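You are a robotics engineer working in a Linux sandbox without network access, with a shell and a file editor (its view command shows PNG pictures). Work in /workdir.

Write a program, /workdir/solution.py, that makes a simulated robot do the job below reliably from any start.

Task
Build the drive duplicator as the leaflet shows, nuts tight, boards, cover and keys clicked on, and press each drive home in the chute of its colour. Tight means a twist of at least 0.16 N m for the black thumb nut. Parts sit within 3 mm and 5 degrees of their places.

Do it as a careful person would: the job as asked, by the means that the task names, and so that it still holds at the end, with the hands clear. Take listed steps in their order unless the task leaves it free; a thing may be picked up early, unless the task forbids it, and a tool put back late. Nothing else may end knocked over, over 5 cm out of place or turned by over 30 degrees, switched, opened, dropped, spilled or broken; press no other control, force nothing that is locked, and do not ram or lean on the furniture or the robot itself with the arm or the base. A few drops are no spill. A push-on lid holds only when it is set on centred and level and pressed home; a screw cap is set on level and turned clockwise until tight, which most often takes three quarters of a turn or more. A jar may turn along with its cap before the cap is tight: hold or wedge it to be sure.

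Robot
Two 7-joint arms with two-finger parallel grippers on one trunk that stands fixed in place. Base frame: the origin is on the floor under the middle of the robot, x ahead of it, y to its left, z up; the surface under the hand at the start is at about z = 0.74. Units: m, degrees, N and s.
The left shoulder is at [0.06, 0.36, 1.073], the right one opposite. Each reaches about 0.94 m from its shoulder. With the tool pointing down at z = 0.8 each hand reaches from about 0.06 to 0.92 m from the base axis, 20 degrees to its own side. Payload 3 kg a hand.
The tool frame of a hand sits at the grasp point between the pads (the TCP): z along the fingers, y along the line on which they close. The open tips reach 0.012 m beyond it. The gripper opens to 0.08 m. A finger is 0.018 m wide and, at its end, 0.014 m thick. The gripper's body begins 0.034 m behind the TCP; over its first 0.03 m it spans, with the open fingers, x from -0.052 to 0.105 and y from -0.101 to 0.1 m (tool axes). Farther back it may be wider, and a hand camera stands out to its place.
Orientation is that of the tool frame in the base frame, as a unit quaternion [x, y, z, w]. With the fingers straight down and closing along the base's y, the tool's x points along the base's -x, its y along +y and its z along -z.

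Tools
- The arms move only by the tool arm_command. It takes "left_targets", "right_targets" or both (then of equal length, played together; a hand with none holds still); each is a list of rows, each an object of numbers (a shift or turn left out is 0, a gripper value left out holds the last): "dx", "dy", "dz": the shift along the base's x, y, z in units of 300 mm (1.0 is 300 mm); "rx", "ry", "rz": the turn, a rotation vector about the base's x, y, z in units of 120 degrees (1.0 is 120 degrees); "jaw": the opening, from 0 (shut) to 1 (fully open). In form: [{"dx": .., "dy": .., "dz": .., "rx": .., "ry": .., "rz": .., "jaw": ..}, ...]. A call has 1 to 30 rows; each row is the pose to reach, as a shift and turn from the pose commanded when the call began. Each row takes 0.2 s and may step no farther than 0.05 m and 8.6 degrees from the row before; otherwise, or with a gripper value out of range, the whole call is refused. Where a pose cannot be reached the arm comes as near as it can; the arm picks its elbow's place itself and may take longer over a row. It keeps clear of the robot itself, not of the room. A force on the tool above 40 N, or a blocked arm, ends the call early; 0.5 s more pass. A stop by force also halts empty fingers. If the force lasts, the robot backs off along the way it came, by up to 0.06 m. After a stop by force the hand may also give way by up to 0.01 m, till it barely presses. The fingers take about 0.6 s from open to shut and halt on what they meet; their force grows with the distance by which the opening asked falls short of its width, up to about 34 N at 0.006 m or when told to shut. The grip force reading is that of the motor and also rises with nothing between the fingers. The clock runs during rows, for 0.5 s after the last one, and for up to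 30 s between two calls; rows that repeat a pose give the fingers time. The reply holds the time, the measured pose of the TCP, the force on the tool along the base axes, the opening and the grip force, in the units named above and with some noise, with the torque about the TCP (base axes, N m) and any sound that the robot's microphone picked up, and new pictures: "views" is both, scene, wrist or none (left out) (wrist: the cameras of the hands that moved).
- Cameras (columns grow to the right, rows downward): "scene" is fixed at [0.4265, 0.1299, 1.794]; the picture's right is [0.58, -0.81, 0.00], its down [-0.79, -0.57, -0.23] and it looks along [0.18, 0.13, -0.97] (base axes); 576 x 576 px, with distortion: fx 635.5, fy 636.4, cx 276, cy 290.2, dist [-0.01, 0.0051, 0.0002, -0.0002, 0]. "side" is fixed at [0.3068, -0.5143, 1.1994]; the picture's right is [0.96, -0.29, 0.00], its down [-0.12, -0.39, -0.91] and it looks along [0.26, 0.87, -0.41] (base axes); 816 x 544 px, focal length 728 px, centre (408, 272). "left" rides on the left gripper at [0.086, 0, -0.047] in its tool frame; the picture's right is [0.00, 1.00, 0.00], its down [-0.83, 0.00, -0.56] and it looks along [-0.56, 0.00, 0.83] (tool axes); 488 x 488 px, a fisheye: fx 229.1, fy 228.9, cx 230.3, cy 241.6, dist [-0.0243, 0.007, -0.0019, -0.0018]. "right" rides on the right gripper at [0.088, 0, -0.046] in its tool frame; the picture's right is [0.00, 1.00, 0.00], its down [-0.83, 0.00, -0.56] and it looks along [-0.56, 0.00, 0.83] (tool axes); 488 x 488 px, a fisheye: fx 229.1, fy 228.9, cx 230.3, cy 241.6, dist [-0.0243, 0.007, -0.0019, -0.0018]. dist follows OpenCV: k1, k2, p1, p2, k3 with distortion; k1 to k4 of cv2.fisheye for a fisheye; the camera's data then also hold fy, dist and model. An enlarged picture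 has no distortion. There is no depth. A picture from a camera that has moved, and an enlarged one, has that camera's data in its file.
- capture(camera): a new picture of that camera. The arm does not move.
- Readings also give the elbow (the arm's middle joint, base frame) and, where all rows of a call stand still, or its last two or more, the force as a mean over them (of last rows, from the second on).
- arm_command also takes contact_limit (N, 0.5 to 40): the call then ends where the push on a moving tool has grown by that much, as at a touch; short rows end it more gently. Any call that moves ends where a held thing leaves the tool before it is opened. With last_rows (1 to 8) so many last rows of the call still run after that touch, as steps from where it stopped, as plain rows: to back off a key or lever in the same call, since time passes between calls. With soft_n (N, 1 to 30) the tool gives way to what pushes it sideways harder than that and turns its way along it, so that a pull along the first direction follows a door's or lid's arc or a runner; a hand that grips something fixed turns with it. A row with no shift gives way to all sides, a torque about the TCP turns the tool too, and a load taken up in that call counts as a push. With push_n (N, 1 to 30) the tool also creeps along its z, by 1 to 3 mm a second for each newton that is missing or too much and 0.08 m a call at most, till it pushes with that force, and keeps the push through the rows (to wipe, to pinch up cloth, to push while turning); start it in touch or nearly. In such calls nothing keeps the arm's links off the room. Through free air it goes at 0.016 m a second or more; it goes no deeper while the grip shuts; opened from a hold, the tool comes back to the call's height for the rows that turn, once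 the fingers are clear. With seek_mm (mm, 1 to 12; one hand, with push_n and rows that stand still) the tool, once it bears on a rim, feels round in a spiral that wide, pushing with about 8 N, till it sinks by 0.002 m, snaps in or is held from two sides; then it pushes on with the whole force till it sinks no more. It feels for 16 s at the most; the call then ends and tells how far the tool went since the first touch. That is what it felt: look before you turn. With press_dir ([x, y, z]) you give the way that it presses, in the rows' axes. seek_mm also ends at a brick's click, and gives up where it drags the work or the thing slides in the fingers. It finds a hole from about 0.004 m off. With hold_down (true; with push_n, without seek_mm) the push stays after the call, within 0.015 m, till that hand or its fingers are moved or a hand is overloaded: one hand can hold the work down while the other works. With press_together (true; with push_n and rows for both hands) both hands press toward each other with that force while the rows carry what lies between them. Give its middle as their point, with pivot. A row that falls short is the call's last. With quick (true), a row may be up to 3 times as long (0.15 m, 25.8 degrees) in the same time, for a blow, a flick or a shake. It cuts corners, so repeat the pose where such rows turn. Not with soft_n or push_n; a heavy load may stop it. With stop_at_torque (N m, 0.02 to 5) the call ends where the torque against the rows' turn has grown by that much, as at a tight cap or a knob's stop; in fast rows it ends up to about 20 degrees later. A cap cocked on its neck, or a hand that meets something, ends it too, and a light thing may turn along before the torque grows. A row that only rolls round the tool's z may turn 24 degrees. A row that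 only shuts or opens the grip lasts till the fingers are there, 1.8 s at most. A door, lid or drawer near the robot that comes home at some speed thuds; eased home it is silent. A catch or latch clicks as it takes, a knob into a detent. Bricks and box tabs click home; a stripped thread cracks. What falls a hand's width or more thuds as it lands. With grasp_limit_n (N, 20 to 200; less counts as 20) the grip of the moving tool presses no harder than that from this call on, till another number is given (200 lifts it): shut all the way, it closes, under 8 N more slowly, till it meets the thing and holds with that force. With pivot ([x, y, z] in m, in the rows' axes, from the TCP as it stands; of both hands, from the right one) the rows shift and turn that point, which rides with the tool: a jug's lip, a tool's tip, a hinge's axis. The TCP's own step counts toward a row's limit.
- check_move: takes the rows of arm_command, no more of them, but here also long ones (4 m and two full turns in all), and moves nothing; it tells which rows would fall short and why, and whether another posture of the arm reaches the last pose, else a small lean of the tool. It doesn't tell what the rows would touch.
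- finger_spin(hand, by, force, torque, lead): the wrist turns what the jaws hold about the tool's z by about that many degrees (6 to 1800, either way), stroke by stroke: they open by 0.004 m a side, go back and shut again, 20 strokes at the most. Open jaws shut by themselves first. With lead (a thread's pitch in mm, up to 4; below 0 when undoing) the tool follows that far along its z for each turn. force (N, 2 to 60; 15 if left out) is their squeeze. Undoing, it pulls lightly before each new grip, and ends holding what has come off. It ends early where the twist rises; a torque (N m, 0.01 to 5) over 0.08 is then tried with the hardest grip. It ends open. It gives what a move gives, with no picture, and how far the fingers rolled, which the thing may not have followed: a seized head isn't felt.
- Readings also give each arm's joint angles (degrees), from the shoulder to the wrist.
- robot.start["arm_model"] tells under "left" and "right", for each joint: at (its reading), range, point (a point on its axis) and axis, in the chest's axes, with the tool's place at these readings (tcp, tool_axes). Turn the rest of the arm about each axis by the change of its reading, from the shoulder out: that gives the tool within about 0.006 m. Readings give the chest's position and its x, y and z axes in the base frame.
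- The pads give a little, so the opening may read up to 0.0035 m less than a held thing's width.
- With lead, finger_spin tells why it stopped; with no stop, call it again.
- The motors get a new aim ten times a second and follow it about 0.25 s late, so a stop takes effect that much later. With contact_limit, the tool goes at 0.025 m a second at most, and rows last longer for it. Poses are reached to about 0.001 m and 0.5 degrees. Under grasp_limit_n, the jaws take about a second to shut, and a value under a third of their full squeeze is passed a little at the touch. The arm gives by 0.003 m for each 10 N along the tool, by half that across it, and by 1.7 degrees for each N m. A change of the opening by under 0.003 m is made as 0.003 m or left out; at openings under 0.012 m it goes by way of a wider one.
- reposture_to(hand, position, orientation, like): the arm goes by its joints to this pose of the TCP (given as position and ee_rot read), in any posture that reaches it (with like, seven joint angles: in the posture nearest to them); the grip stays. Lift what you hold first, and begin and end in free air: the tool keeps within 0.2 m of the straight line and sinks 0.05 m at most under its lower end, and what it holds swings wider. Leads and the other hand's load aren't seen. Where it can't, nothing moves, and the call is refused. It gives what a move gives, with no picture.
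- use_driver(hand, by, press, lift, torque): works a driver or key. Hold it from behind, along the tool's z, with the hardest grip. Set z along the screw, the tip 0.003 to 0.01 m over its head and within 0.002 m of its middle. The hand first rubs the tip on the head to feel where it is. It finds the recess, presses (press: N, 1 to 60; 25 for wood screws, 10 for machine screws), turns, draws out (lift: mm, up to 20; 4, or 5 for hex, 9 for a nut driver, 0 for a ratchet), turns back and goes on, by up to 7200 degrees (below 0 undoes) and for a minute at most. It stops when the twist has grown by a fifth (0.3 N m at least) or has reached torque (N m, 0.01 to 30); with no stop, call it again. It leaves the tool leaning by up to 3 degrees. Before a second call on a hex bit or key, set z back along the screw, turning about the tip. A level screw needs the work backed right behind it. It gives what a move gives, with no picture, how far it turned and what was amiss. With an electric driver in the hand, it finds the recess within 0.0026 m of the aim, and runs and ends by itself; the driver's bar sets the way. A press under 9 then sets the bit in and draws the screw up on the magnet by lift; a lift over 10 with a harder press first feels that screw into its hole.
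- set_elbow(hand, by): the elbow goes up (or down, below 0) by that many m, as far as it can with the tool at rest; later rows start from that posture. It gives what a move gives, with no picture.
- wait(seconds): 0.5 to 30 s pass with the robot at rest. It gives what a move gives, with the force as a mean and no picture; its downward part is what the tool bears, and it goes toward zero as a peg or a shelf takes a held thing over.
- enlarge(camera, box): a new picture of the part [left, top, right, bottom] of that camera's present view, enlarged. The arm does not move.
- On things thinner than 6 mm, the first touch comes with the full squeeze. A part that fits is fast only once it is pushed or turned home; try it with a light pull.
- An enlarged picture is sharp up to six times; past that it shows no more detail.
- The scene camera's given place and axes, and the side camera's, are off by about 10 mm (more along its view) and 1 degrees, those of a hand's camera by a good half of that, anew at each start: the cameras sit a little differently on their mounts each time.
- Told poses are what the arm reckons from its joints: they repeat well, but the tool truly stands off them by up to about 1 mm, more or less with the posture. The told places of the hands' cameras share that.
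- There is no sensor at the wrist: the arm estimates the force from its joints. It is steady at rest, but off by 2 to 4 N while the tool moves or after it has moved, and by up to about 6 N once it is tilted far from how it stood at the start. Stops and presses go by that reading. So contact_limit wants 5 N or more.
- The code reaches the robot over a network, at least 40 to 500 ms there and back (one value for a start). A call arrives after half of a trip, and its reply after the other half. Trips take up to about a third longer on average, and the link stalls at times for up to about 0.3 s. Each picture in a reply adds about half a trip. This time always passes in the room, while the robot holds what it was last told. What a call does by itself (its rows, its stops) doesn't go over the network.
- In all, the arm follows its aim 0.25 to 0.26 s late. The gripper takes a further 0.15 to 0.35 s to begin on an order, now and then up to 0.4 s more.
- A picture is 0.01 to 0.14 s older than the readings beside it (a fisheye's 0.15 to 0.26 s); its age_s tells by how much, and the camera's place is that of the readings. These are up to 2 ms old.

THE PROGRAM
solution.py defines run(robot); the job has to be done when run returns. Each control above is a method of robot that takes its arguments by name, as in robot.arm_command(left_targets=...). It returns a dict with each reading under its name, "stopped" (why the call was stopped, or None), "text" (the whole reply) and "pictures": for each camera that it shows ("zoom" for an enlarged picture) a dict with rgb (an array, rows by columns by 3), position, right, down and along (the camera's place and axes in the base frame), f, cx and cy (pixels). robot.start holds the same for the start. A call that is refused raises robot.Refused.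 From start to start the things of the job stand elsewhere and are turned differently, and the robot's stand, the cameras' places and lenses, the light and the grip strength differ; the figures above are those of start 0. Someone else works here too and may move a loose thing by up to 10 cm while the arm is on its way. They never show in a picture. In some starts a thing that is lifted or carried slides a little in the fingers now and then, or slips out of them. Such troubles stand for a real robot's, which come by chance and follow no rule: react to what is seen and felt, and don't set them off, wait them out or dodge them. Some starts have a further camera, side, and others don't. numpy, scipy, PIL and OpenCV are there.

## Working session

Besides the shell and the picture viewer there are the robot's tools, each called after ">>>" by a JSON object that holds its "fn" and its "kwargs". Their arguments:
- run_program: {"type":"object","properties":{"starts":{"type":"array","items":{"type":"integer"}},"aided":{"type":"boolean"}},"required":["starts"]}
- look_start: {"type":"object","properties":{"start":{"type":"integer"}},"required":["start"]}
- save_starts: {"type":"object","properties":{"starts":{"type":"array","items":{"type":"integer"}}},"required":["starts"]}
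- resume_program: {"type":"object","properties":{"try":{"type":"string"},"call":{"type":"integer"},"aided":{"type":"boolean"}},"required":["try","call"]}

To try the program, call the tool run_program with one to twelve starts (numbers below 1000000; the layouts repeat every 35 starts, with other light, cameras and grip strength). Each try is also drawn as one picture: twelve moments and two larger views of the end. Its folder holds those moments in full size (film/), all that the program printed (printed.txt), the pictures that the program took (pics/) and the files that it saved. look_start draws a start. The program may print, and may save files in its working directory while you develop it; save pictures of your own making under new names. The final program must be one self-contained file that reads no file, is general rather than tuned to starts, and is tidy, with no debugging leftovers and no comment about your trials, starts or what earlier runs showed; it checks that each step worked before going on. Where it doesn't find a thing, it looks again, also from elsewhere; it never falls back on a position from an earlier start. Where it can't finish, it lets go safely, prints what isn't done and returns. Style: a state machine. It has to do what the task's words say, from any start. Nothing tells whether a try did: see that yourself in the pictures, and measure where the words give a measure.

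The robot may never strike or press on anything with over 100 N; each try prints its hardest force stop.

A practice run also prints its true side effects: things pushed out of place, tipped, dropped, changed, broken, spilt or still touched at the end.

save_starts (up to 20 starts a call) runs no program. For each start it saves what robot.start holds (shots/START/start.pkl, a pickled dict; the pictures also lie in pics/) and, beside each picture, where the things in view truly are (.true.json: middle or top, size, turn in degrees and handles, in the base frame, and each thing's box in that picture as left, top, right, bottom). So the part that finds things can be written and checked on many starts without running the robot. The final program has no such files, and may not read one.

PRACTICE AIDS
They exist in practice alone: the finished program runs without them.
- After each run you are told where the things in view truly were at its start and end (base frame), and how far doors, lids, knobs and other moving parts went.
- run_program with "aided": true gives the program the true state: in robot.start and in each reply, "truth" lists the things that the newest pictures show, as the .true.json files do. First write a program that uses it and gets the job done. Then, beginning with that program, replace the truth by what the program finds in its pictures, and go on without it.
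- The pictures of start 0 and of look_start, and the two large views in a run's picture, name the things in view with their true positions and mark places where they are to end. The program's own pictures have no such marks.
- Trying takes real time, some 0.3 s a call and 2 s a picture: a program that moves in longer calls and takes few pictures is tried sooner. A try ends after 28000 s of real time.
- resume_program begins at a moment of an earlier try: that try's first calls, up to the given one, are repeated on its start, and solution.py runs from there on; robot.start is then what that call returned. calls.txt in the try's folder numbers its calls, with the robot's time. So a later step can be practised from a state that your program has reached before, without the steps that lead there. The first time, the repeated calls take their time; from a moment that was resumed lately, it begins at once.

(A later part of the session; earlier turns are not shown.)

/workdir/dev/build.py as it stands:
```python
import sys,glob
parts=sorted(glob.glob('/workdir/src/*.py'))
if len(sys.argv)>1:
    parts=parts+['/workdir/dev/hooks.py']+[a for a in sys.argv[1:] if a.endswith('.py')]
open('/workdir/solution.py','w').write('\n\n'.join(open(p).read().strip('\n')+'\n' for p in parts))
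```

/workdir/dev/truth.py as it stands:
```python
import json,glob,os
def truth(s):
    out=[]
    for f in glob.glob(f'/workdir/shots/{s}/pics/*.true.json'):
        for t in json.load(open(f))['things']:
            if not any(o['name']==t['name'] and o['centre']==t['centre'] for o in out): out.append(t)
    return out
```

```bash
cd /workdir && cat dev/feas2.py dev/e10.py dev/hooks.py; ls dev dev/cache
```

```text
exec(open('/workdir/dev/ld.py').read())
exec(open('/workdir/dev/truth.py').read())
import time
NAMES={'duplicator base':BASE,'orange drive chute':ORANGE_CHUTE,'teal drive chute':TEAL_CHUTE,'clamp bar':CLAMP,'connector board':CONNECTOR,'target drive':ORANGE_DRIVE,'source drive':TEAL_DRIVE,'black thumb nut':NUT,'switch board':SWITCH,'display module':DISPLAY,'switch cover':COVER,'white key cap':WHITE_KEY,'red key cap':RED_KEY,'yellow key cap':YELLOW_KEY}
class Fake:
    class Refused(Exception): pass
    def __init__(s,n): s.start=pickle.load(open(f'/workdir/shots/{n}/start.pkl','rb'))
def make(n):
    cell=Cell(Fake(n))
    th=[Thing(NAMES[t['name']],pose([*t['centre'][:2],t['foot_top_z'][0]],rot_z(t['yaw']))) for t in truth(n) if t['name'] in NAMES]
    cell.base=[t for t in th if t.kind is BASE][0]; cell.things=[t for t in th if t.kind is not BASE]
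    cell.surveyed=True
    ymax=max(apply(t.T,t.kind.shape.corners)[:,1].max() for t in th)
    cell.wall=min(w for w in (.52,.572,.622,.672,9) if w>ymax)+.028
    cell.clutter=np.vstack([apply(t.T,RACK.skin()) for t in cell.things if t.kind.shape is DRIVE])
    import hashlib,os
    st=cell.hands[0].robot.start
    f='/workdir/dev/cache/%s.pkl'%hashlib.md5(repr(np.round(np.r_[st['left_position'],st['right_position'],st['pictures']['scene']['position']],3).tolist()).encode()).hexdigest()[:10]
    if os.path.exists(f):
        C=pickle.load(open(f,'rb')); K={k.name:k for k in NAMES.values()}; est=[Thing(K[n],T) for n,T in C['things']]
        for t in th:
            c=[e for e in est if e.kind is t.kind]
            if not c: print('   survey missed',t.kind.name); continue
            e=min(c,key=lambda e:np.linalg.norm(e.T[:3,3]-t.T[:3,3]))
            if not alike(t.kind,e.T,t.T,5*MM,4): print('   survey off',t.kind.name,(e.T[:3,3]-t.T[:3,3])*1e3,yaw_of(e.T)-yaw_of(t.T))
        cell.base,*cell.things=est; cell.clutter,cell.wall=C['clutter'],C['wall']; cell.cached=True
        if cell.missing(): print('   missing',[k.name for k in cell.missing()])
    return cell
def why(cell,th,T,rise,picking):
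    res=[]
    for a in cell.approaches(th,T,rise,picking):
        for i,g in enumerate(a.grips):
            for j in range(len(a.places)):
                if a.costs[i,j]<np.inf:
                    c,X=a.hand.arm.spheres(a.postures[i,j]); o=a.obstacles
                    l=o.links(c[0]); h=min(o.hand(shifted(X[0],u*rise*UP),g.opening if picking else g.width+RELEASE) for u in (0,.15,.4,.7,1))
                    res.append((min(l,h),l,h,a,i,j))
    res.sort(key=lambda r:-r[0])
    print('   ','pick' if picking else 'put',th.kind.name,T[:2,3],'yaw %.0f'%yaw_of(T),'far',[round(float(np.linalg.norm((h.arm.shoulder-T[:3,3])[:2])),3) for h in cell.hands],'n',len(res),'ok',sum(r[0]>LEAST_ROOM for r in res))
    for m,l,h,a,i,j in res[:2]:
        g=a.grips[i]; c,X=a.hand.arm.spheres(a.postures[i,j]); rooms=[]
        for o in cell.things+[cell.base]:
            ob=Obstacles(apply(o.T,o.kind.shape.skin),0,9); rooms.append((min(ob.links(c[0]),ob.hand(X[0],g.opening)),o.kind.name))
        ob=Obstacles(NO_POINTS,0,cell.wall); rooms.append((min(ob.links(c[0]),ob.hand(X[0],g.opening)),'wall'))
        ob=Obstacles(cell.clutter,0,9); rooms.append((min(ob.links(c[0]),ob.hand(X[0],g.opening)),'rack'))
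        print('       %s links %.0f hand %.0f'%(a.hand.name,l*1e3,h*1e3),(g.T[:3,3]/MM).round(0),'w%.0f'%(g.width*1e3),X[0][:3,2].round(2),[(n,round(r*1e3)) for r,n in sorted(rooms)[:2]])
def go(n,verbose=False):
    cell=make(n); out=[]
    for step in LEAFLET:
        seats=[s for s in step if any(t.kind is s.kind and not t.seat for t in cell.things)]
        while seats:
            t0=time.time(); plan,seat=cell.plan(seats)
            if not plan:
                for th in cell.things:
                    if th.kind is seats[0].kind and not th.seat:
                        why(cell,th,th.T,HOVER,True); why(cell,th,shifted(cell.base.T@seats[0].T,seats[0].rest*UP),seats[0].entry-seats[0].rest+10*MM,False)
                out.append('FAIL:'+seats[0].name.replace(' ','_')); s=seats.pop(0)
                c=[t for t in cell.things if t.kind is s.kind and not t.seat]
                if c: c[0].T,c[0].seat=cell.base.T@s.T,s
                continue
            th=plan.thing
            if verbose: print(th.kind.name,'->',seat.name if seat else 'spot',plan.hand.name,'%.1f'%plan.cost,(plan.grip.T[:3,3]/MM).round(0),plan.grip.T[:3,2].round(2),plan.grip.askew,plan.grip.width,'%.1fs'%(time.time()-t0))
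            if plan.cost>6 or not seat: out.append('%s%s:%.0f%s'%('' if seat else '~',th.kind.name.replace(' ','_'),plan.cost,'/%d'%angle_between(plan.grip.T,plan.grip.first) if plan.grip.askew else ''))
            if seat:
                T=cell.base.T@seat.T
                th.T,th.seat=min((T@place(yaw=u) for u in seat.kind.turns),key=lambda T:angle_between(T,plan.goal)),seat; seats.remove(seat)
                if seat.kind.presses:
                    ways=cell.approaches(th,shifted(th.T,seat.rest*UP),20*MM,grips=th.kind.presses)
                    if not cheapest(th,ways,ways): out.append('NOPRESS:'+seat.name.replace(' ','_'))
            else: th.T,th.relays=plan.goal,th.relays+1
    print(n,'base',cell.base.T[:2,3].round(2),'%.0f'%yaw_of(cell.base.T),'wall %.2f'%cell.wall,'*' if hasattr(cell,'cached') else '',' '.join(out),flush=True)
if __name__=='__main__':
    v=sys.argv[1]=='v'
    for n in sys.argv[1+v:]: go(int(n),v)
cached_survey()

import pickle, time, os
NAMES={'duplicator base':BASE,'orange drive chute':ORANGE_CHUTE,'teal drive chute':TEAL_CHUTE,'clamp bar':CLAMP,'connector board':CONNECTOR,'target drive':ORANGE_DRIVE,'source drive':TEAL_DRIVE,'black thumb nut':NUT,'switch board':SWITCH,'display module':DISPLAY,'switch cover':COVER,'white key cap':WHITE_KEY,'red key cap':RED_KEY,'yellow key cap':YELLOW_KEY}
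def things_of(tr): return [Thing(NAMES[t['name']],pose([*t['centre'][:2],t['foot_top_z'][0]],rot_z(t['yaw']))) for t in tr if t['name'] in NAMES]
class DEV:
    n=0; calls=0; tag='x'; truth={}; log=open('log.txt','w'); t0=time.time(); seen=[]; keep=True; survey=True; all={}
def note(*a):
    print(*[np.round(x,2) if isinstance(x,np.ndarray) else ('%.2f'%x if isinstance(x,float) else x) for x in a],file=DEV.log,flush=True)
def extra(r):
    return ' | '.join(l for l in r['text'].split('\n') if l.strip() and not l.startswith(('left_','right_','chest','clock','left joints','right joints','stops so','hardest','stopped in')))
_call=Hand.call
def call(self,control,**a):
    try: r=_call(self,control,**a)
    except Trouble as e:
        note('   REFUSED',control,str(e)[:200]); raise
    DEV.calls+=1
    if 'truth' in r:
        DEV.seen=r['truth']; DEV.all.update({(t['name'],round(t['centre'][0]*20),round(t['centre'][1]*20)):t for t in DEV.seen})
    if control not in('enlarge','capture','wait') and (DEV.tag!='tighten' or extra(r) or r['stopped']):
        o={k:v for k,v in a.items() if k not in('hand','position','orientation','like') and 'targets' not in k}
        note('   #%d %.1f %s %s'%(DEV.calls,r['clock'],self.name[0],control[:4]),o or '',np.round(self.pose[:3,3]*1000,1),'F',np.round(self.read('ft_force'),1),'w%.1f'%(self.width*1000),'g%.0f'%self.read('gripper_force'),extra(r)[:400],*(['STOP:',r['stopped'][:90]] if r['stopped'] else []))
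    return r
Hand.call=call
_view=Hand.view
def view(self,picture):
    v=_view(self,picture); v.n=DEV.n
    if DEV.keep and (DEV.tag!='survey' or DEV.survey):
        pic=dict(picture); pic['rgb']=cv2.imencode('.webp',np.ascontiguousarray(pic['rgb']),[cv2.IMWRITE_WEBP_QUALITY,101 if DEV.keep=='exact' else 97])[1]
        pickle.dump(dict(tag=DEV.tag,cam=self.name,pic=pic,fix=self.fix,tool=v.tool,w=self.width,truth=DEV.seen,screens=[(s is PALM,T,g) for s,T,g in v.screens]),open('p%03d_%s.pkl'%(DEV.n,DEV.tag),'wb'))
    DEV.n+=1
    return v
Hand.view=view

def true_pose(kind,T):
    c=[t for t in DEV.seen if NAMES.get(t['name']) is kind]
    if not c: return None
    m=apply(T,kind.shape.middle); t=min(c,key=lambda t:np.linalg.norm(np.subtract(t['centre'],m)))
    d=(np.r_[t['centre'][:2],t['foot_top_z'][0]]-np.r_[m[:2],T[2,3]])/MM
    y=0. if kind.round else min((wrap(t['yaw']-yaw_of(T)+u) for u in kind.turns),key=abs)
    return 'true-est %s y%.1f foot%.1f'%(np.round(d,1),y,(t['foot_top_z'][0]-TABLE)/MM)
def report(self,what,T,*a):
    note(' ',what,*a,true_pose(self.plan.thing.kind,T) or '',*(['base',true_pose(BASE,self.cell.base.T)] if what=='align' else []))
Job.report=report
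def _wrap(name):
    f=getattr(Job,name)
    def g(self,*a):
        DEV.tag=name
        if name=='sight':
            p=self.plan; note('==',p.thing.kind.name,'->',self.seat.name if self.seat else 'spot',p.hand.name,'cost',float(p.cost),'w',p.grip.width*1e3,'at',(p.grip.T[:3,3]/MM).round(0),'z',p.grip.T[:3,2],'askew',round(angle_between(p.grip.T,p.grip.first)),'call',DEV.calls,'pic',DEV.n,'t %.0f'%(time.time()-DEV.t0))
        try: return f(self,*a)
        except Trouble as e:
            note('!! TROUBLE in',name,':',e); raise
    g.__name__=name
    setattr(Job,name,g)
for _n in ('survey','choose','sight','pick','carry','set_down','align','insert','tighten','inspect','press','recover','put_aside','let_go','seat_part','review','finish','resurvey'):
    if hasattr(Job,_n): _wrap(_n)

import hashlib
KINDS={k.name:k for k in NAMES.values()}
def cache_file(st):
    return '/workdir/dev/cache/%s.pkl'%hashlib.md5(repr(np.round(np.r_[st['left_position'],st['right_position'],st['pictures']['scene']['position']],3).tolist()).encode()).hexdigest()[:10]
def cached_survey():
    _survey=Cell.survey
    def survey(self):
        st=self.hands[0].robot.start
        f=cache_file(st)
        if not os.path.exists(f):
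            _survey(self)
            pickle.dump(dict(things=[(t.kind.name,t.T) for t in [self.base]+self.things],clutter=self.clutter,wall=self.wall,hands=[(h.fix,h.grey) for h in self.hands]),open(f,'wb'))
            return
        C=pickle.load(open(f,'rb')); self.base,*self.things=[Thing(KINDS[n],T) for n,T in C['things']]
        self.clutter,self.wall,self.surveyed=C['clutter'],C['wall'],True
        for h,(h.fix,h.grey) in zip(self.hands,C['hands']): pass
    Cell.survey=survey
def in_base(kind,T):
    b=[t for t in DEV.seen if 'base' in t['name']]; c=[t for t in DEV.seen if NAMES.get(t['name']) is kind]
    if not b or not c: return ''
    t=min(c,key=lambda t:np.linalg.norm(np.subtract(t['centre'],T[:3,3]))); B=pose([*b[0]['centre'][:2],TABLE],rot_z(b[0]['yaw']))
    return 'inB %s y%.1f'%(np.round(apply(inv(B),[*t['centre'][:2],t['foot_top_z'][0]])/MM,1),wrap(t['yaw']-b[0]['yaw']))
def report(self,what,T,*a):
    k=self.thing.kind
    note(' ',what,*a,true_pose(k,T) or '',*(['base',true_pose(BASE,self.cell.base.T)] if what in('align','spin') else [in_base(k,T)] if what!='sight' else []))
Job.report=report

def spin(self,turned,stroke,held,tw,lag,end):
    more=[]
    if turned>2040:
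        DEV.seen=self.hand.call("enlarge",camera=self.hand.name,box=[130,200,330,400]).get("truth",[])
        more=[[t["yaw"] for t in DEV.seen if "base" in t["name"]],[(t["yaw"],t["foot_top_z"][0]) for t in DEV.seen if ("nut" in t["name"] or "clamp" in t["name"]) and np.linalg.norm(np.subtract(t["centre"],end[:3,3]))<0.03]]
    note('  spin',turned,stroke,'held',float(held),'tw %.3f'%tw,'lag',float(lag),*more)
Job.spin=spin
_recover=Job.recover
def recover(self):
    k=self.thing.kind if self.thing else None; DEV.all={}
    try: return _recover(self)
    finally:
        note('!! after recover:',[(t['name'],[round(c*1000) for c in t['centre']],t['yaw'],t['tilt']) for t in DEV.all.values() if NAMES.get(t['name']) is k or t['tilt']>3],'missing',[m.name for m in self.cell.missing()] if self.cell.base else '')
recover.__name__='recover'; Job.recover=recover
dev:
B2.pkl
B4.pkl
E1.pkl
E8.pkl
al.py
b1.py
b2.py
b3.py
b4.py
build.py
bundle.py
cache
cal0.py
cal_13_0.pkl
cal_13_1.pkl
cal_13_10.pkl
cal_13_12.pkl
cal_13_15.pkl
cal_13_22.pkl
cal_13_26.pkl
cal_13_31.pkl
cal_13_33.pkl
cal_13_4.pkl
clampyaw.py
ds.py
e0.py
e1.py
e10.py
e11.py
e2.py
e3.py
e4.py
e5.py
e6.py
e7.py
e8.py
e9.py
exp_lib.py
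feas.py
feas2.py
found13.pkl
hooks.py
ld.py
lg.sh
m1.py
models.py
mont.py
show.py
sm.sh
spins.py
stat.py
sub.py
t1.py
t10.py
t11.py
t12.py
t13.py
t14.py
t15.py
t16.py
t17.py
t18.py
t19.py
t2.py
t20.py
t21.py
t22.py
t3.py
t30.py
t31.py
t32.py
t33.py
t34.py
t4.py
t5.py
t6.py
t7.py
t8.py
t9.py
truth.py
tune.py

dev/cache:
1b4e5ba3ed.pkl
22fd493899.pkl
45078e8255.pkl
5eb482c746.pkl
86fc46846f.pkl
9055ad3a01.pkl
96298c74d2.pkl
9a57cac759.pkl
a456fc0e05.pkl
aa06638091.pkl
d730917cad.pkl
dbb6d21d77.pkl
eeb6bc2ef3.pkl
f473730a39.pkl
f4cf703199.pkl
f87928b310.pkl
```

```bash
cd /workdir && python3 dev/build.py dev/e10.py && (OMP_NUM_THREADS=1 timeout 560 python3 dev/feas2.py $(seq 0 17) > /tmp/f1.txt 2>&1 & OMP_NUM_THREADS=1 timeout 560 python3 dev/feas2.py $(seq 18 34) > /tmp/f2.txt 2>&1; wait; cat /tmp/f1.txt /tmp/f2.txt)
```

```text
0 base [0.64 0.28] -87 wall 0.70 * ~connector_board:17 ~teal_drive:0 ~thumb_nut:25/7 ~switch_board:17 cover:8
   survey off orange drive [ 1.605 -4.836  0.27 ] -1.6378429960340952
1 base [0.68 0.13] -92 wall 0.54 * ~clamp_bar:11 ~thumb_nut:8 cover:8 teal_drive:22/9
   survey off connector board [-265.019  142.833    0.012] -87.36386658075062
   missing ['connector board']
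2 base [0.66 0.13] -94 wall 0.55 * FAIL:rear_connector_board ~clamp_bar:11 ~cover:15 cover:8 teal_drive:25/14
   survey off orange drive [ 0.684 -4.959 -2.926] -1.1046333545522202
3 base [0.63 0.14] 98 wall 0.60 * ~clamp_bar:11 ~display:10 ~cover:15 cover:8
4 base [0.61 0.11] -19 wall 0.55 * cover:9 ~teal_drive:15
5 base [0.64 0.15] -90 wall 0.59 * ~orange_drive:0 ~clamp_bar:10 ~thumb_nut:8 cover:8
   survey off orange drive [ 0.471  5.786 -2.908] 0.24692862417376205
   survey off teal drive [  1.159 -10.892  -0.095] 0.3503065566767418
6 base [0.59 0.12] -95 wall 0.55 * ~thumb_nut:8 ~cover:15 cover:8
   survey off teal drive [-2.753  3.223  2.638] 180.3605898149297
7 base [0.67 0.19] -86 wall 0.59 * cover:9 teal_drive:8
   survey off cover [-8.319 -1.26   0.526] 0.12841694375504176
8 base [0.65 0.12] -99 wall 0.54 * ~clamp_bar:11 cover:8 teal_drive:24/14
   survey off teal drive [4.731 2.494 0.376] -1.0898492128303445
9 base [0.66 0.12] -86 wall 0.55 * ~switch_board:11 cover:8
   survey off teal drive [-0.714 -0.051  1.575] 179.95677483735648
10 base [0.67 0.14] -90 wall 0.59 * teal_chute:6 cover:8 ~teal_drive:39/20
11 base [0.67 0.1 ] -95 wall 0.54 * ~cover:15 cover:8 ~white_key:25/8 teal_drive:8
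12 base [0.66 0.01] -0 wall 0.54 * cover:9 teal_drive:20/9
13 base [0.63 0.15] -87 wall 0.60 * connector_board:6 ~clamp_bar:32/50 cover:8
14 base [0.66 0.17] -81 wall 0.64 * clamp_bar:7 ~clamp_bar:11 cover:8 ~teal_drive:19
18 base [0.62 0.16] -90 wall 0.55  cover:9
19 base [0.64 0.12] -92 wall 0.55  ~thumb_nut:8 cover:8 teal_drive:8
20 base [0.65 0.17] -90 wall 0.60  ~thumb_nut:8 ~orange_drive:1 ~teal_drive:2 ~thumb_nut:12 ~display:19/12 cover:8
21 base [0.6  0.16] -9 wall 0.55  ~cover:15 cover:8 teal_drive:9
22 base [0.44 0.17] -173 wall 0.55  ~display:9 cover:9
23 base [0.67 0.13] -87 wall 0.55  ~clamp_bar:11 ~cover:27/20 cover:8
24 base [0.61 0.23] -97 wall 0.65  ~thumb_nut:8 ~thumb_nut:8 ~switch_board:15 cover:9
25 base [0.6  0.09] -87 wall 0.55  ~thumb_nut:8 cover:8
26 base [0.66 0.17] -90 wall 0.55  ~cover:15 cover:8 teal_drive:6
27 base [0.63 0.17] -94 wall 0.60  ~orange_drive:1 ~teal_drive:1 ~thumb_nut:12 cover:8 ~red_key:25/7
28 base [0.6  0.16] -95 wall 0.60  ~thumb_nut:8 ~cover:20 cover:8
29 base [0.6 0.1] -83 wall 0.55  ~thumb_nut:8 ~cover:15 cover:8
30 base [0.67 0.09] -93 wall 0.55  ~thumb_nut:8 cover:8 teal_drive:15/4
31 base [0.54 0.09] 3 wall 0.55  clamp_bar:8 cover:8 teal_drive:20/9
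32 base [0.62 0.16] -90 wall 0.60  ~clamp_bar:10 cover:8
33 base [0.69 0.23] -92 wall 0.65  ~clamp_bar:21/20 cover:8
34 base [0.63 0.16] -96 wall 0.65  cover:8
```

```bash
cd /workdir && cat src/f_plan.py src/g_hand.py
```

```text
# ---------------------------------------------------------------- what stands where, and how the hand gets past it

HAND_BOXES = MM * np.array([[(-19, -102, -45), (19, 102, -34)], [(-24, -104, -110), (24, 104, -45)],
                            [(-53, -30, -110), (45, 30, -45)], [(45, -20, -95), (108, 20, -48)]])
HAND_CORNERS = np.array([(x, y, z) for box in HAND_BOXES for x in box[:, 0] for y in box[:, 1] for z in box[:, 2]])
FINGER_BONUS = 3 * MM
LEAST_ROOM, AMPLE_ROOM = 3.2 * MM, 14 * MM
RELEASE = 3 * MM


def box_room(points, low, high):
    d = np.maximum(low - points, points - high)
    return np.linalg.norm(np.maximum(d, 0), axis=-1) + np.minimum(d.max(-1), 0)


def hand_room(points, opening):
    """How far the hand is from these points, given in the tool's frame. The fingers may come nearer than the rest."""
    x, y, z = points.T
    across = np.abs(y) - opening / 2
    thickness = 13.5 * MM + 0.2 * (12 * MM - z)
    d = np.stack([np.abs(x) - 9 * MM, np.maximum(-across, across - thickness),
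                  np.maximum(z - 12 * MM, -36 * MM - z)])
    room = np.linalg.norm(np.maximum(d, 0), axis=0) + np.minimum(d.max(0), 0) + FINGER_BONUS
    return min([room.min()] + [box_room(points, *box).min() for box in HAND_BOXES])


class Thing:
    def __init__(self, kind, T):
        self.kind, self.T, self.seat, self.relays = kind, T, None, 0


class Obstacles:
    """Points that the arm keeps away from, together with the table and the wall on the left."""

    def __init__(self, points, table, wall):
        self.points, self.table, self.wall = points, table, wall
        self.tall = points[points[:, 2] > table + 0.06]

    def near(self, T, reach):
        close = np.abs(self.points[:, :2] - T[:2, 3]).max(1) < reach
        return self.points[close & (self.points[:, 2] > T[2, 3] - reach + 0.1)]

    def hand(self, T, opening, load=None):
        """The room round the hand at the pose T, and round its load (a shape and its pose in the tool's frame)."""
        corners = apply(T, HAND_CORNERS)
        room = min(corners[:, 2].min() - self.table, self.wall - corners[:, 1].max() - 5 * MM)
        points = self.near(T, 0.17)
        if len(points):
            room = min(room, hand_room(apply(inv(T), points), opening))
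        if load:
            shape, at = load[0], T @ load[1]
            corners = apply(at, shape.corners)
            room = min(room, corners[:, 2].min() - self.table, self.wall - corners[:, 1].max())
            points = self.near(at, 0.15)
            if len(points):
                room = min(room, box_room(apply(inv(at), points), shape.low, shape.high).min())
        return room

    def links(self, centres):
        room = np.minimum(centres[:, 2] - self.table, self.wall - centres[:, 1])
        if len(self.tall):
            room = np.minimum(room, cdist(centres, self.tall).min(1))
        return (room - LINK_RADII).min() - 10 * MM


def pose_costs(arm, poses, rise):
    """What it costs in reach to go down by rise to each of these poses, and the postures at them."""
    q, low = arm.solve(poses)
    _, high = arm.solve([shifted(T, rise * UP) for T in poses], q)
    ends = np.minimum(low, high)
    return q, np.where(ends > 3, 4 * np.exp(-ends / 8) + (q[:, 4] / 90) ** 2, np.inf)


def room_cost(arm, q, obstacles, opening, rise):
    """What it costs in room to go straight down by rise to the posture q."""
    centres, T = arm.spheres(q)
    room = obstacles.links(centres[0])
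    for up in (0, 0.15, 0.4, 0.7, 1):
        room = min(room, obstacles.hand(shifted(T[0], up * rise * UP), opening))
        if room < LEAST_ROOM:
            return np.inf
    return 3 * math.exp((LEAST_ROOM - room) / (2 * MM))


class Approach:
    """How one hand can come down, in each of these grips, on a part that has one of the poses in places.

    The room is worked out only as needed. Tool poses at which something went wrong before cost more."""

    def __init__(self, hand, grips, places, obstacles, rise, picking, mishaps):
        self.hand, self.grips, self.places = hand, grips, places
        self.obstacles, self.rise, self.picking, self.known = obstacles, rise, picking, {}
        poses = np.array([at @ (grip.first if picking else grip.T) for grip in grips for at in places])
        q, costs = pose_costs(hand.arm, poses, rise)
        for T in mishaps:
            costs += 3 * (np.linalg.norm((poses - T)[:, :2] * (1, 1, 1, 25), axis=(1, 2)) < 0.5)
        self.postures, self.costs = q.reshape(len(grips), -1, 7), costs.reshape(len(grips), -1)

    def best(self, number):
        """The cost, the part's pose and the posture of the best way to come down in this grip."""
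        if number not in self.known:
            grip, best = self.grips[number], (np.inf, None, None)
            opening = grip.opening if self.picking else grip.width + RELEASE
            for i in np.argsort(self.costs[number]):
                cost, q = self.costs[number, i], self.postures[number, i]
                if cost < best[0]:
                    cost += room_cost(self.hand.arm, q, self.obstacles, opening, self.rise)
                    best = min(best, (cost, self.places[i], q), key=lambda way: way[0])
            self.known[number] = best
        return self.known[number]


class Plan:
    """The cheapest grip in which a hand can both pick a thing up and put it down."""

    def __init__(self, thing, pick, put, bar=np.inf):
        self.thing, self.hand, self.rise, self.cost = thing, pick.hand, put.rise, np.inf
        own = np.array([grip.cost for grip in pick.grips])
        bounds = own + pick.costs.min(1) + put.costs.min(1)
        for i in np.argsort(bounds):
            if bounds[i] < min(bar, self.cost) and pick.best(i)[0] < np.inf:
                cost = own[i] + pick.best(i)[0] + put.best(i)[0]
                if cost < self.cost:
                    self.cost, self.grip = cost, pick.grips[i]
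                    (_, self.start, self.first), (_, self.goal, self.last) = pick.best(i), put.best(i)


def cheapest(thing, picks, puts, bar=np.inf):
    """The best of the hands' plans that costs less than bar, or None."""
    best = None
    for pick, put in zip(picks, puts):
        plan = Plan(thing, pick, put, bar)
        if plan.cost < bar:
            best, bar = plan, plan.cost
    return best


def way(arm, q0, q1):
    """Postures that take the tool from q0 to q1 along a straight line, turning about the upright."""
    share = np.linspace(0, 1, 13)[:, None]
    along = arm.chain(q0 + share * (q1 - q0))[2]
    yaw = np.unwrap([yaw_of(T[:3, :3] @ DOWN) for T in along], period=360)
    A, B = (pose(along[i, :3, 3], rot_z(-yaw[i]) @ along[i, :3, :3]) for i in (0, -1))
    lean = math.degrees(math.acos(min(1.0, -max(A[2, 2], B[2, 2]))))
    n = math.ceil(max(np.linalg.norm(B[:3, 3] - A[:3, 3]) / 0.3, abs(yaw[-1] - yaw[0]) * lean / 3500,
                      np.abs(q1 - q0)[:6].max() / 70, 0.1))
    share = np.arange(1, n + 1) / n
    poses = [blend(A, B, s) for s in share]
    for T, s in zip(poses, share):
        T[:3, :3] = rot_z(yaw[0] + s * (yaw[-1] - yaw[0])) @ T[:3, :3]
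    even = q0 + share[:, None] * (q1 - q0)
    q, ends = arm.solve(poses, even)
    good = (ends > 2) & (np.abs(q - even).max(1) < 50)
    good[-1] = False
    return np.where(good[:, None], q, even)


def way_room(arm, postures, obstacles, opening, load):
    steps = [np.linspace(a, b, 2 + int(np.abs(b - a).max() / 5)) for a, b in zip(postures, postures[1:])]
    return min(min(obstacles.links(centres), obstacles.hand(T, opening, load))
               for centres, T in zip(*arm.spheres(np.vstack(steps))))


def raised(arm, q, height):
    """The posture with the tool at least that high, drawn in toward the shoulder as far as need be."""
    T = arm.chain(q)[2][0]
    if T[2, 3] > height - 15 * MM:
        return q
    inward = unit((arm.shoulder - T[:3, 3]) * [1, 1, 0])
    above, ends = arm.solve([shifted(T, (height - T[2, 3]) * UP + d * inward) for d in np.arange(8) * 0.02], q)
    return above[np.argmax(ends > 3)] if np.any(ends > 3) else q


def detour(arm, q0, q1):
    """A posture halfway from q0 to q1 but farther out, which keeps the elbow from swinging behind the shoulder."""
    T = arm.chain((q0 + q1) / 2)[2][0]
    q, ends = arm.solve(shifted(T, 0.15 * unit((T[:3, 3] - arm.shoulder) * [1, 1, 0])), (q0 + q1) / 2)
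    return q[0] if ends[0] > 3 else (q0 + q1) / 2


def route(arm, q0, q1, obstacles, opening, load):
    """The postures by which the tool gets from q0 to q1 as low as is safe, or None."""
    tightest = min(way_room(arm, [q, q], obstacles, opening, load) for q in (q0, q1))
    best, most = None, min(0, tightest) - 3 * MM
    for direct in (True, False):
        for height in (0, 0.09, 0.13, 0.17, 0.21, 0.26, 0.31, 0.36):
            first, last = (raised(arm, q, obstacles.table + height) for q in (q0, q1))
            stops = [first, last] if direct else [first, detour(arm, first, last), last]
            postures = [q for a, b in zip(stops, stops[1:]) for q in way(arm, a, b)]
            postures = [first] * (first is not q0) + postures + [q1] * (last is not q1)
            room = way_room(arm, [q0] + postures, obstacles, opening, load)
            if room >= min(25 * MM, 0.8 * tightest):
                return postures
            if room > most:
                best, most = postures, room
    return best
# ---------------------------------------------------------------- one hand with its camera

def finger_shape():
    """One finger, standing on its side: x away from the other finger, y along the tool's z."""
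    s = Shape()
    s.solids.append(Solid([(0, -45), (27, -45), (14, 12), (0, 12)], -10.5, 10.5))
    return s.done()


def palm_shape():
    s = Shape()
    s.solids.append(Solid(rectangle(-20, 20, -102, 102), -110, -34))
    return s.done()


def pads_shape():
    """The edges of the black pads that the camera sees when the fingers are open."""
    s, front = Shape(0.7), (1, 0, 0)
    s.solids = PALM.solids
    for side in (-1, 1):
        s.edge((8.8, side * 49, -3.5), (8.8, side * 49, 8), front, front)
        s.edge((8.8, side * 41, 9.3), (8.8, side * 48, 9.3), front, front)
        s.edge((7.5, side * 48.8, -5), (-7, side * 48.8, -5), -UP, -UP)
        s.edge((-8.8, side * 41, -5.25), (-8.8, side * 47.5, -5.25), -UP, -UP)
    return s.done()


GIVE = 0.4 * MM
TOUCH = 7.0
FINGER, PALM = finger_shape(), palm_shape()
PADS = pads_shape()
FINGER_AXES = np.array([[0.0, 0, 1], [1, 0, 0], [0, 1, 0]])


class Trouble(Exception):
    """A step did not go as it should."""


class Hand:
    def __init__(self, robot, name, readings):
        self.robot, self.name, self.readings = robot, name, readings
        self.arm = Arm(name, robot.start)
        self.lens = View(robot.start["pictures"][name])
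        self.mount = inv(self.pose) @ self.lens.told
        self.fix, self.grey, self.levels = np.eye(4), PLATE_TONES, [TABLE]
        self.aim, self.jaw = self.pose, OPEN
        self.thing, self.grip, self.hold, self.clicks = None, None, None, 0

    def read(self, what):
        return np.array(self.readings[self.name + "_" + what], float)

    @property
    def pose(self):
        return pose(self.read("position"), Rotation.from_quat(self.read("ee_rot")).as_matrix())

    @property
    def posture(self):
        return self.read("joint angles")

    @property
    def width(self):
        return float(self.read("grip_width"))

    @property
    def load(self):
        return (self.thing.kind.shape, self.hold) if self.thing else None

    def call(self, control, **arguments):
        try:
            reply = getattr(self.robot, control)(**arguments)
        except self.robot.Refused as refusal:
            raise Trouble(f"{control} was refused: {refusal}")
        self.readings.update(reply)
        self.clicks += len(re.findall(r"heard:.*(snap|click)", reply["text"]))
        return reply

    def move(self, *goals, step=30 * MM, turn=7.0, rest=0, **options):
        """Goes straight through these poses; a number among them is an opening. Gives why it stopped short, or None."""
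        path = [(self.aim, self.jaw)]
        for goal in goals:
            start, jaw = path[-1]
            if np.ndim(goal):
                length = np.linalg.norm(goal[:3, 3] - start[:3, 3])
                n = math.ceil(max(length / step, angle_between(start, goal) / turn, 0.1))
                path += [(blend(start, goal, (i + 1) / n), jaw) for i in range(n)]
            else:
                path.append((start, float(np.clip(goal, 0, OPEN))))
        path = path[1:] + path[-1:] * rest
        for first in range(0, len(path), 30):
            rows = []
            for T, self.jaw in path[first:first + 30]:
                numbers = np.r_[(T[:3, 3] - self.aim[:3, 3]) / 0.3, np.degrees(rotvec(T @ inv(self.aim))) / 120,
                                self.jaw / OPEN]
                rows.append(dict(zip(("dx", "dy", "dz", "rx", "ry", "rz", "jaw"), numbers.tolist())))
            stopped = self.call("arm_command", **{self.name + "_targets": rows}, **options)["stopped"]
            self.aim = self.pose if stopped or "push_n" in options else T
            if stopped:
                return stopped
        return None

    def lift(self, by, **options):
        return self.move(shifted(self.aim, by * UP), **options)

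    def descend(self, T):
        """Goes level to above the pose T, and gently down to it. Gives why it stopped short, or None."""
        above = shifted(T, max(0.0, self.aim[2, 3] - T[2, 3]) * UP)
        return self.move(above) or self.move(T, step=4 * MM, contact_limit=TOUCH)

    def push(self, force):
        """Presses down harder and harder, until a click or this force, and eases off again.

        The arm gives outward under the load, so its aim is led inward as it goes down."""
        start, idle, depth = self.aim, self.read("ft_force")[2], 0.0
        down = 0.28 * unit((self.arm.shoulder - start[:3, 3]) * [1, 1, 0]) - UP
        while not self.clicks and depth < 35 * MM:
            missing = force - (self.read("ft_force")[2] - np.clip(idle, -3, 3))
            depth += np.clip(missing, 1, 12) * GIVE
            if self.move(shifted(start, depth * down), step=2 * MM, rest=2) or missing < 1:
                break
        self.move(pose(self.pose[:3, 3], start[:3, :3]), step=4 * MM, rest=1)

    def feel(self):
        """Bears lightly on the part and feels round for the way in. The closing touch takes the push off."""
        self.move(rest=2, push_n=10, press_dir=[0, 0, -1], seek_mm=4)
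        self.lift(-8 * MM, step=2 * MM, contact_limit=5)

    def twist(self, end, stroke, loose):
        """Grips, turns clockwise by stroke to the pose end, and opens. Gives the torque that then leaves the arm."""
        stopped = self.move(end @ place(yaw=-stroke), 0, end, turn=17, rest=2)
        held = self.read("moment")[2]
        self.move(loose, rest=2)
        return 0.0 if stopped else held - self.read("moment")[2]

    def swing(self, q):
        """Goes by the joints to the posture q. Gives why it stopped short, or None."""
        T = self.arm.chain(q)[2][0]
        stopped = self.call("reposture_to", hand=self.name, position=T[:3, 3].tolist(), like=list(map(float, q)),
                            orientation=Rotation.from_matrix(T[:3, :3]).as_quat().tolist())["stopped"]
        self.aim = self.pose
        return stopped

    def settle(self):
        self.call("wait", seconds=0.5)

    def view(self, picture):
        view = View(picture)
        view.T, view.tool, view.grey = view.told @ self.fix, view.told @ inv(self.mount), self.grey
        view.screens = [(PALM, view.tool, MM)] + [
            (FINGER, view.tool @ place(yaw=yaw) @ pose((0, self.width / 2, 0), FINGER_AXES), 0.7 * MM) for yaw in HALF]
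        self.aim = view.tool
        return view

    def capture(self):
        return self.view(self.call("capture", camera=self.name)["pictures"][self.name])

    def enlarge(self, middle, half):
        half = int(np.clip(half, 41, 170))
        x, y = np.clip(middle, half, self.lens.size - half).astype(int).tolist()
        return self.view(self.call("enlarge", camera=self.name, box=[x - half, y - half, x + half, y + half])
                         ["pictures"]["zoom"])

    def look(self, points, margin=6 * MM, widest=200):
        """Enlarged pictures that together show these points, none over widest pixels of the camera's own."""
        self.lens.T = self.pose @ self.mount @ self.fix
        uv = self.lens.project(points)
        edge = margin * self.lens.f[0] / np.linalg.norm(points - self.lens.T[:3, 3], axis=1).min()
        span = np.ptp(uv, axis=0) + 1
        tile = ((uv - uv.min(0)) / span * np.ceil(span / widest)).astype(int) @ [1, 100]
        return [self.enlarge((part.min(0) + part.max(0)) / 2, np.ptp(part, axis=0).max() / 2 + edge)
                for part in (uv[tile == number] for number in np.unique(tile)) if len(part) > len(uv) / 30]
```

```bash
cd /workdir && (time OMP_NUM_THREADS=1 timeout 500 python3 dev/feas2.py v 17 > /tmp/f1.txt 2>&1 & OMP_NUM_THREADS=1 timeout 500 python3 dev/feas2.py 15 16 > /tmp/f2.txt 2>&1; wait; cat /tmp/f1.txt /tmp/f2.txt)
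```

```text
connector board -> front connector board left 1.2 [ 2.  0. 15.] [-0.21  0.   -0.98] False 0.026000000000000002 1.3s
connector board -> rear connector board left 1.5 [ 0.  0. 14.] [ 0.  0. -1.] False 0.026000000000000002 0.3s
orange chute -> orange chute left 0.3 [ 0.  0. 48.] [ 0.  0. -1.] False 0.035 0.7s
teal chute -> teal chute left 3.1 [-53.  -2.  49.] [ 0.    0.14 -0.99] False 0.004 0.4s
clamp bar -> left clamp bar left 2.0 [ 0.  0. 19.] [ 0.  0. -1.] False 0.064 1.6s
clamp bar -> right clamp bar left 3.7 [ 5.  0. 21.] [-0.41  0.   -0.91] False 0.064 0.3s
thumb nut -> left thumb nut left 0.3 [ 0.  0. 14.] [ 0.  0. -1.] False 0.0235 1.5s
orange drive -> spot right 0.7 [  0.   0. 138.] [ 0.  0. -1.] False 0.026000000000000002 4.0s
teal drive -> spot left 2.4 [ -6.   0. 140.] [ 0.5   0.   -0.87] False 0.026000000000000002 2.8s
thumb nut -> spot right 24.2 [ 7.  0. 16.] [-0.59  0.   -0.81] True 0.0235 0.9s
thumb nut -> right thumb nut right 0.3 [ 0.  0. 14.] [ 0.  0. -1.] False 0.0235 0.5s
switch board -> switch board left 4.0 [26. -2. 28.] [ 0.    0.21 -0.98] False 0.0526 0.6s
display -> display right 1.0 [ 0.  0. 20.] [ 0.  0. -1.] False 0.018000000000000002 0.5s
cover -> spot left 15.5 [ 0.  0. 16.] [ 0.  0. -1.] False 0.039 6.4s
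cover -> cover left 8.1 [68.  0. 16.] [-0.5   0.   -0.87] False 0.039 0.9s
white key -> white key left 0.8 [ 0.  0. 14.] [ 0.  0. -1.] False 0.015 1.2s
red key -> red key left 1.2 [-2.  0. 15.] [ 0.21  0.   -0.98] False 0.015 0.7s
teal drive -> teal drive left 0.3 [  0.   0. 138.] [ 0.  0. -1.] False 0.026000000000000002 0.4s
orange drive -> orange drive left 2.1 [  0.   0. 138.] [ 0.  0. -1.] False 0.026000000000000002 0.2s
17 base [0.65 0.17] -90 wall 0.60  ~orange_drive:1 ~teal_drive:2 ~thumb_nut:24/7 ~cover:15 cover:8
   survey off teal drive [-0.381  0.513 -0.688] 180.457812231393
15 base [0.52 0.1 ] -61 wall 0.54 * connector_board:6 ~clamp_bar:11 ~thumb_nut:8 ~display:22/24 ~cover:32/8 cover:8
16 base [0.63 0.17] -99 wall 0.55  ~clamp_bar:11 cover:8
real	0m29.615s
user	0m28.700s
sys	0m0.147s
```

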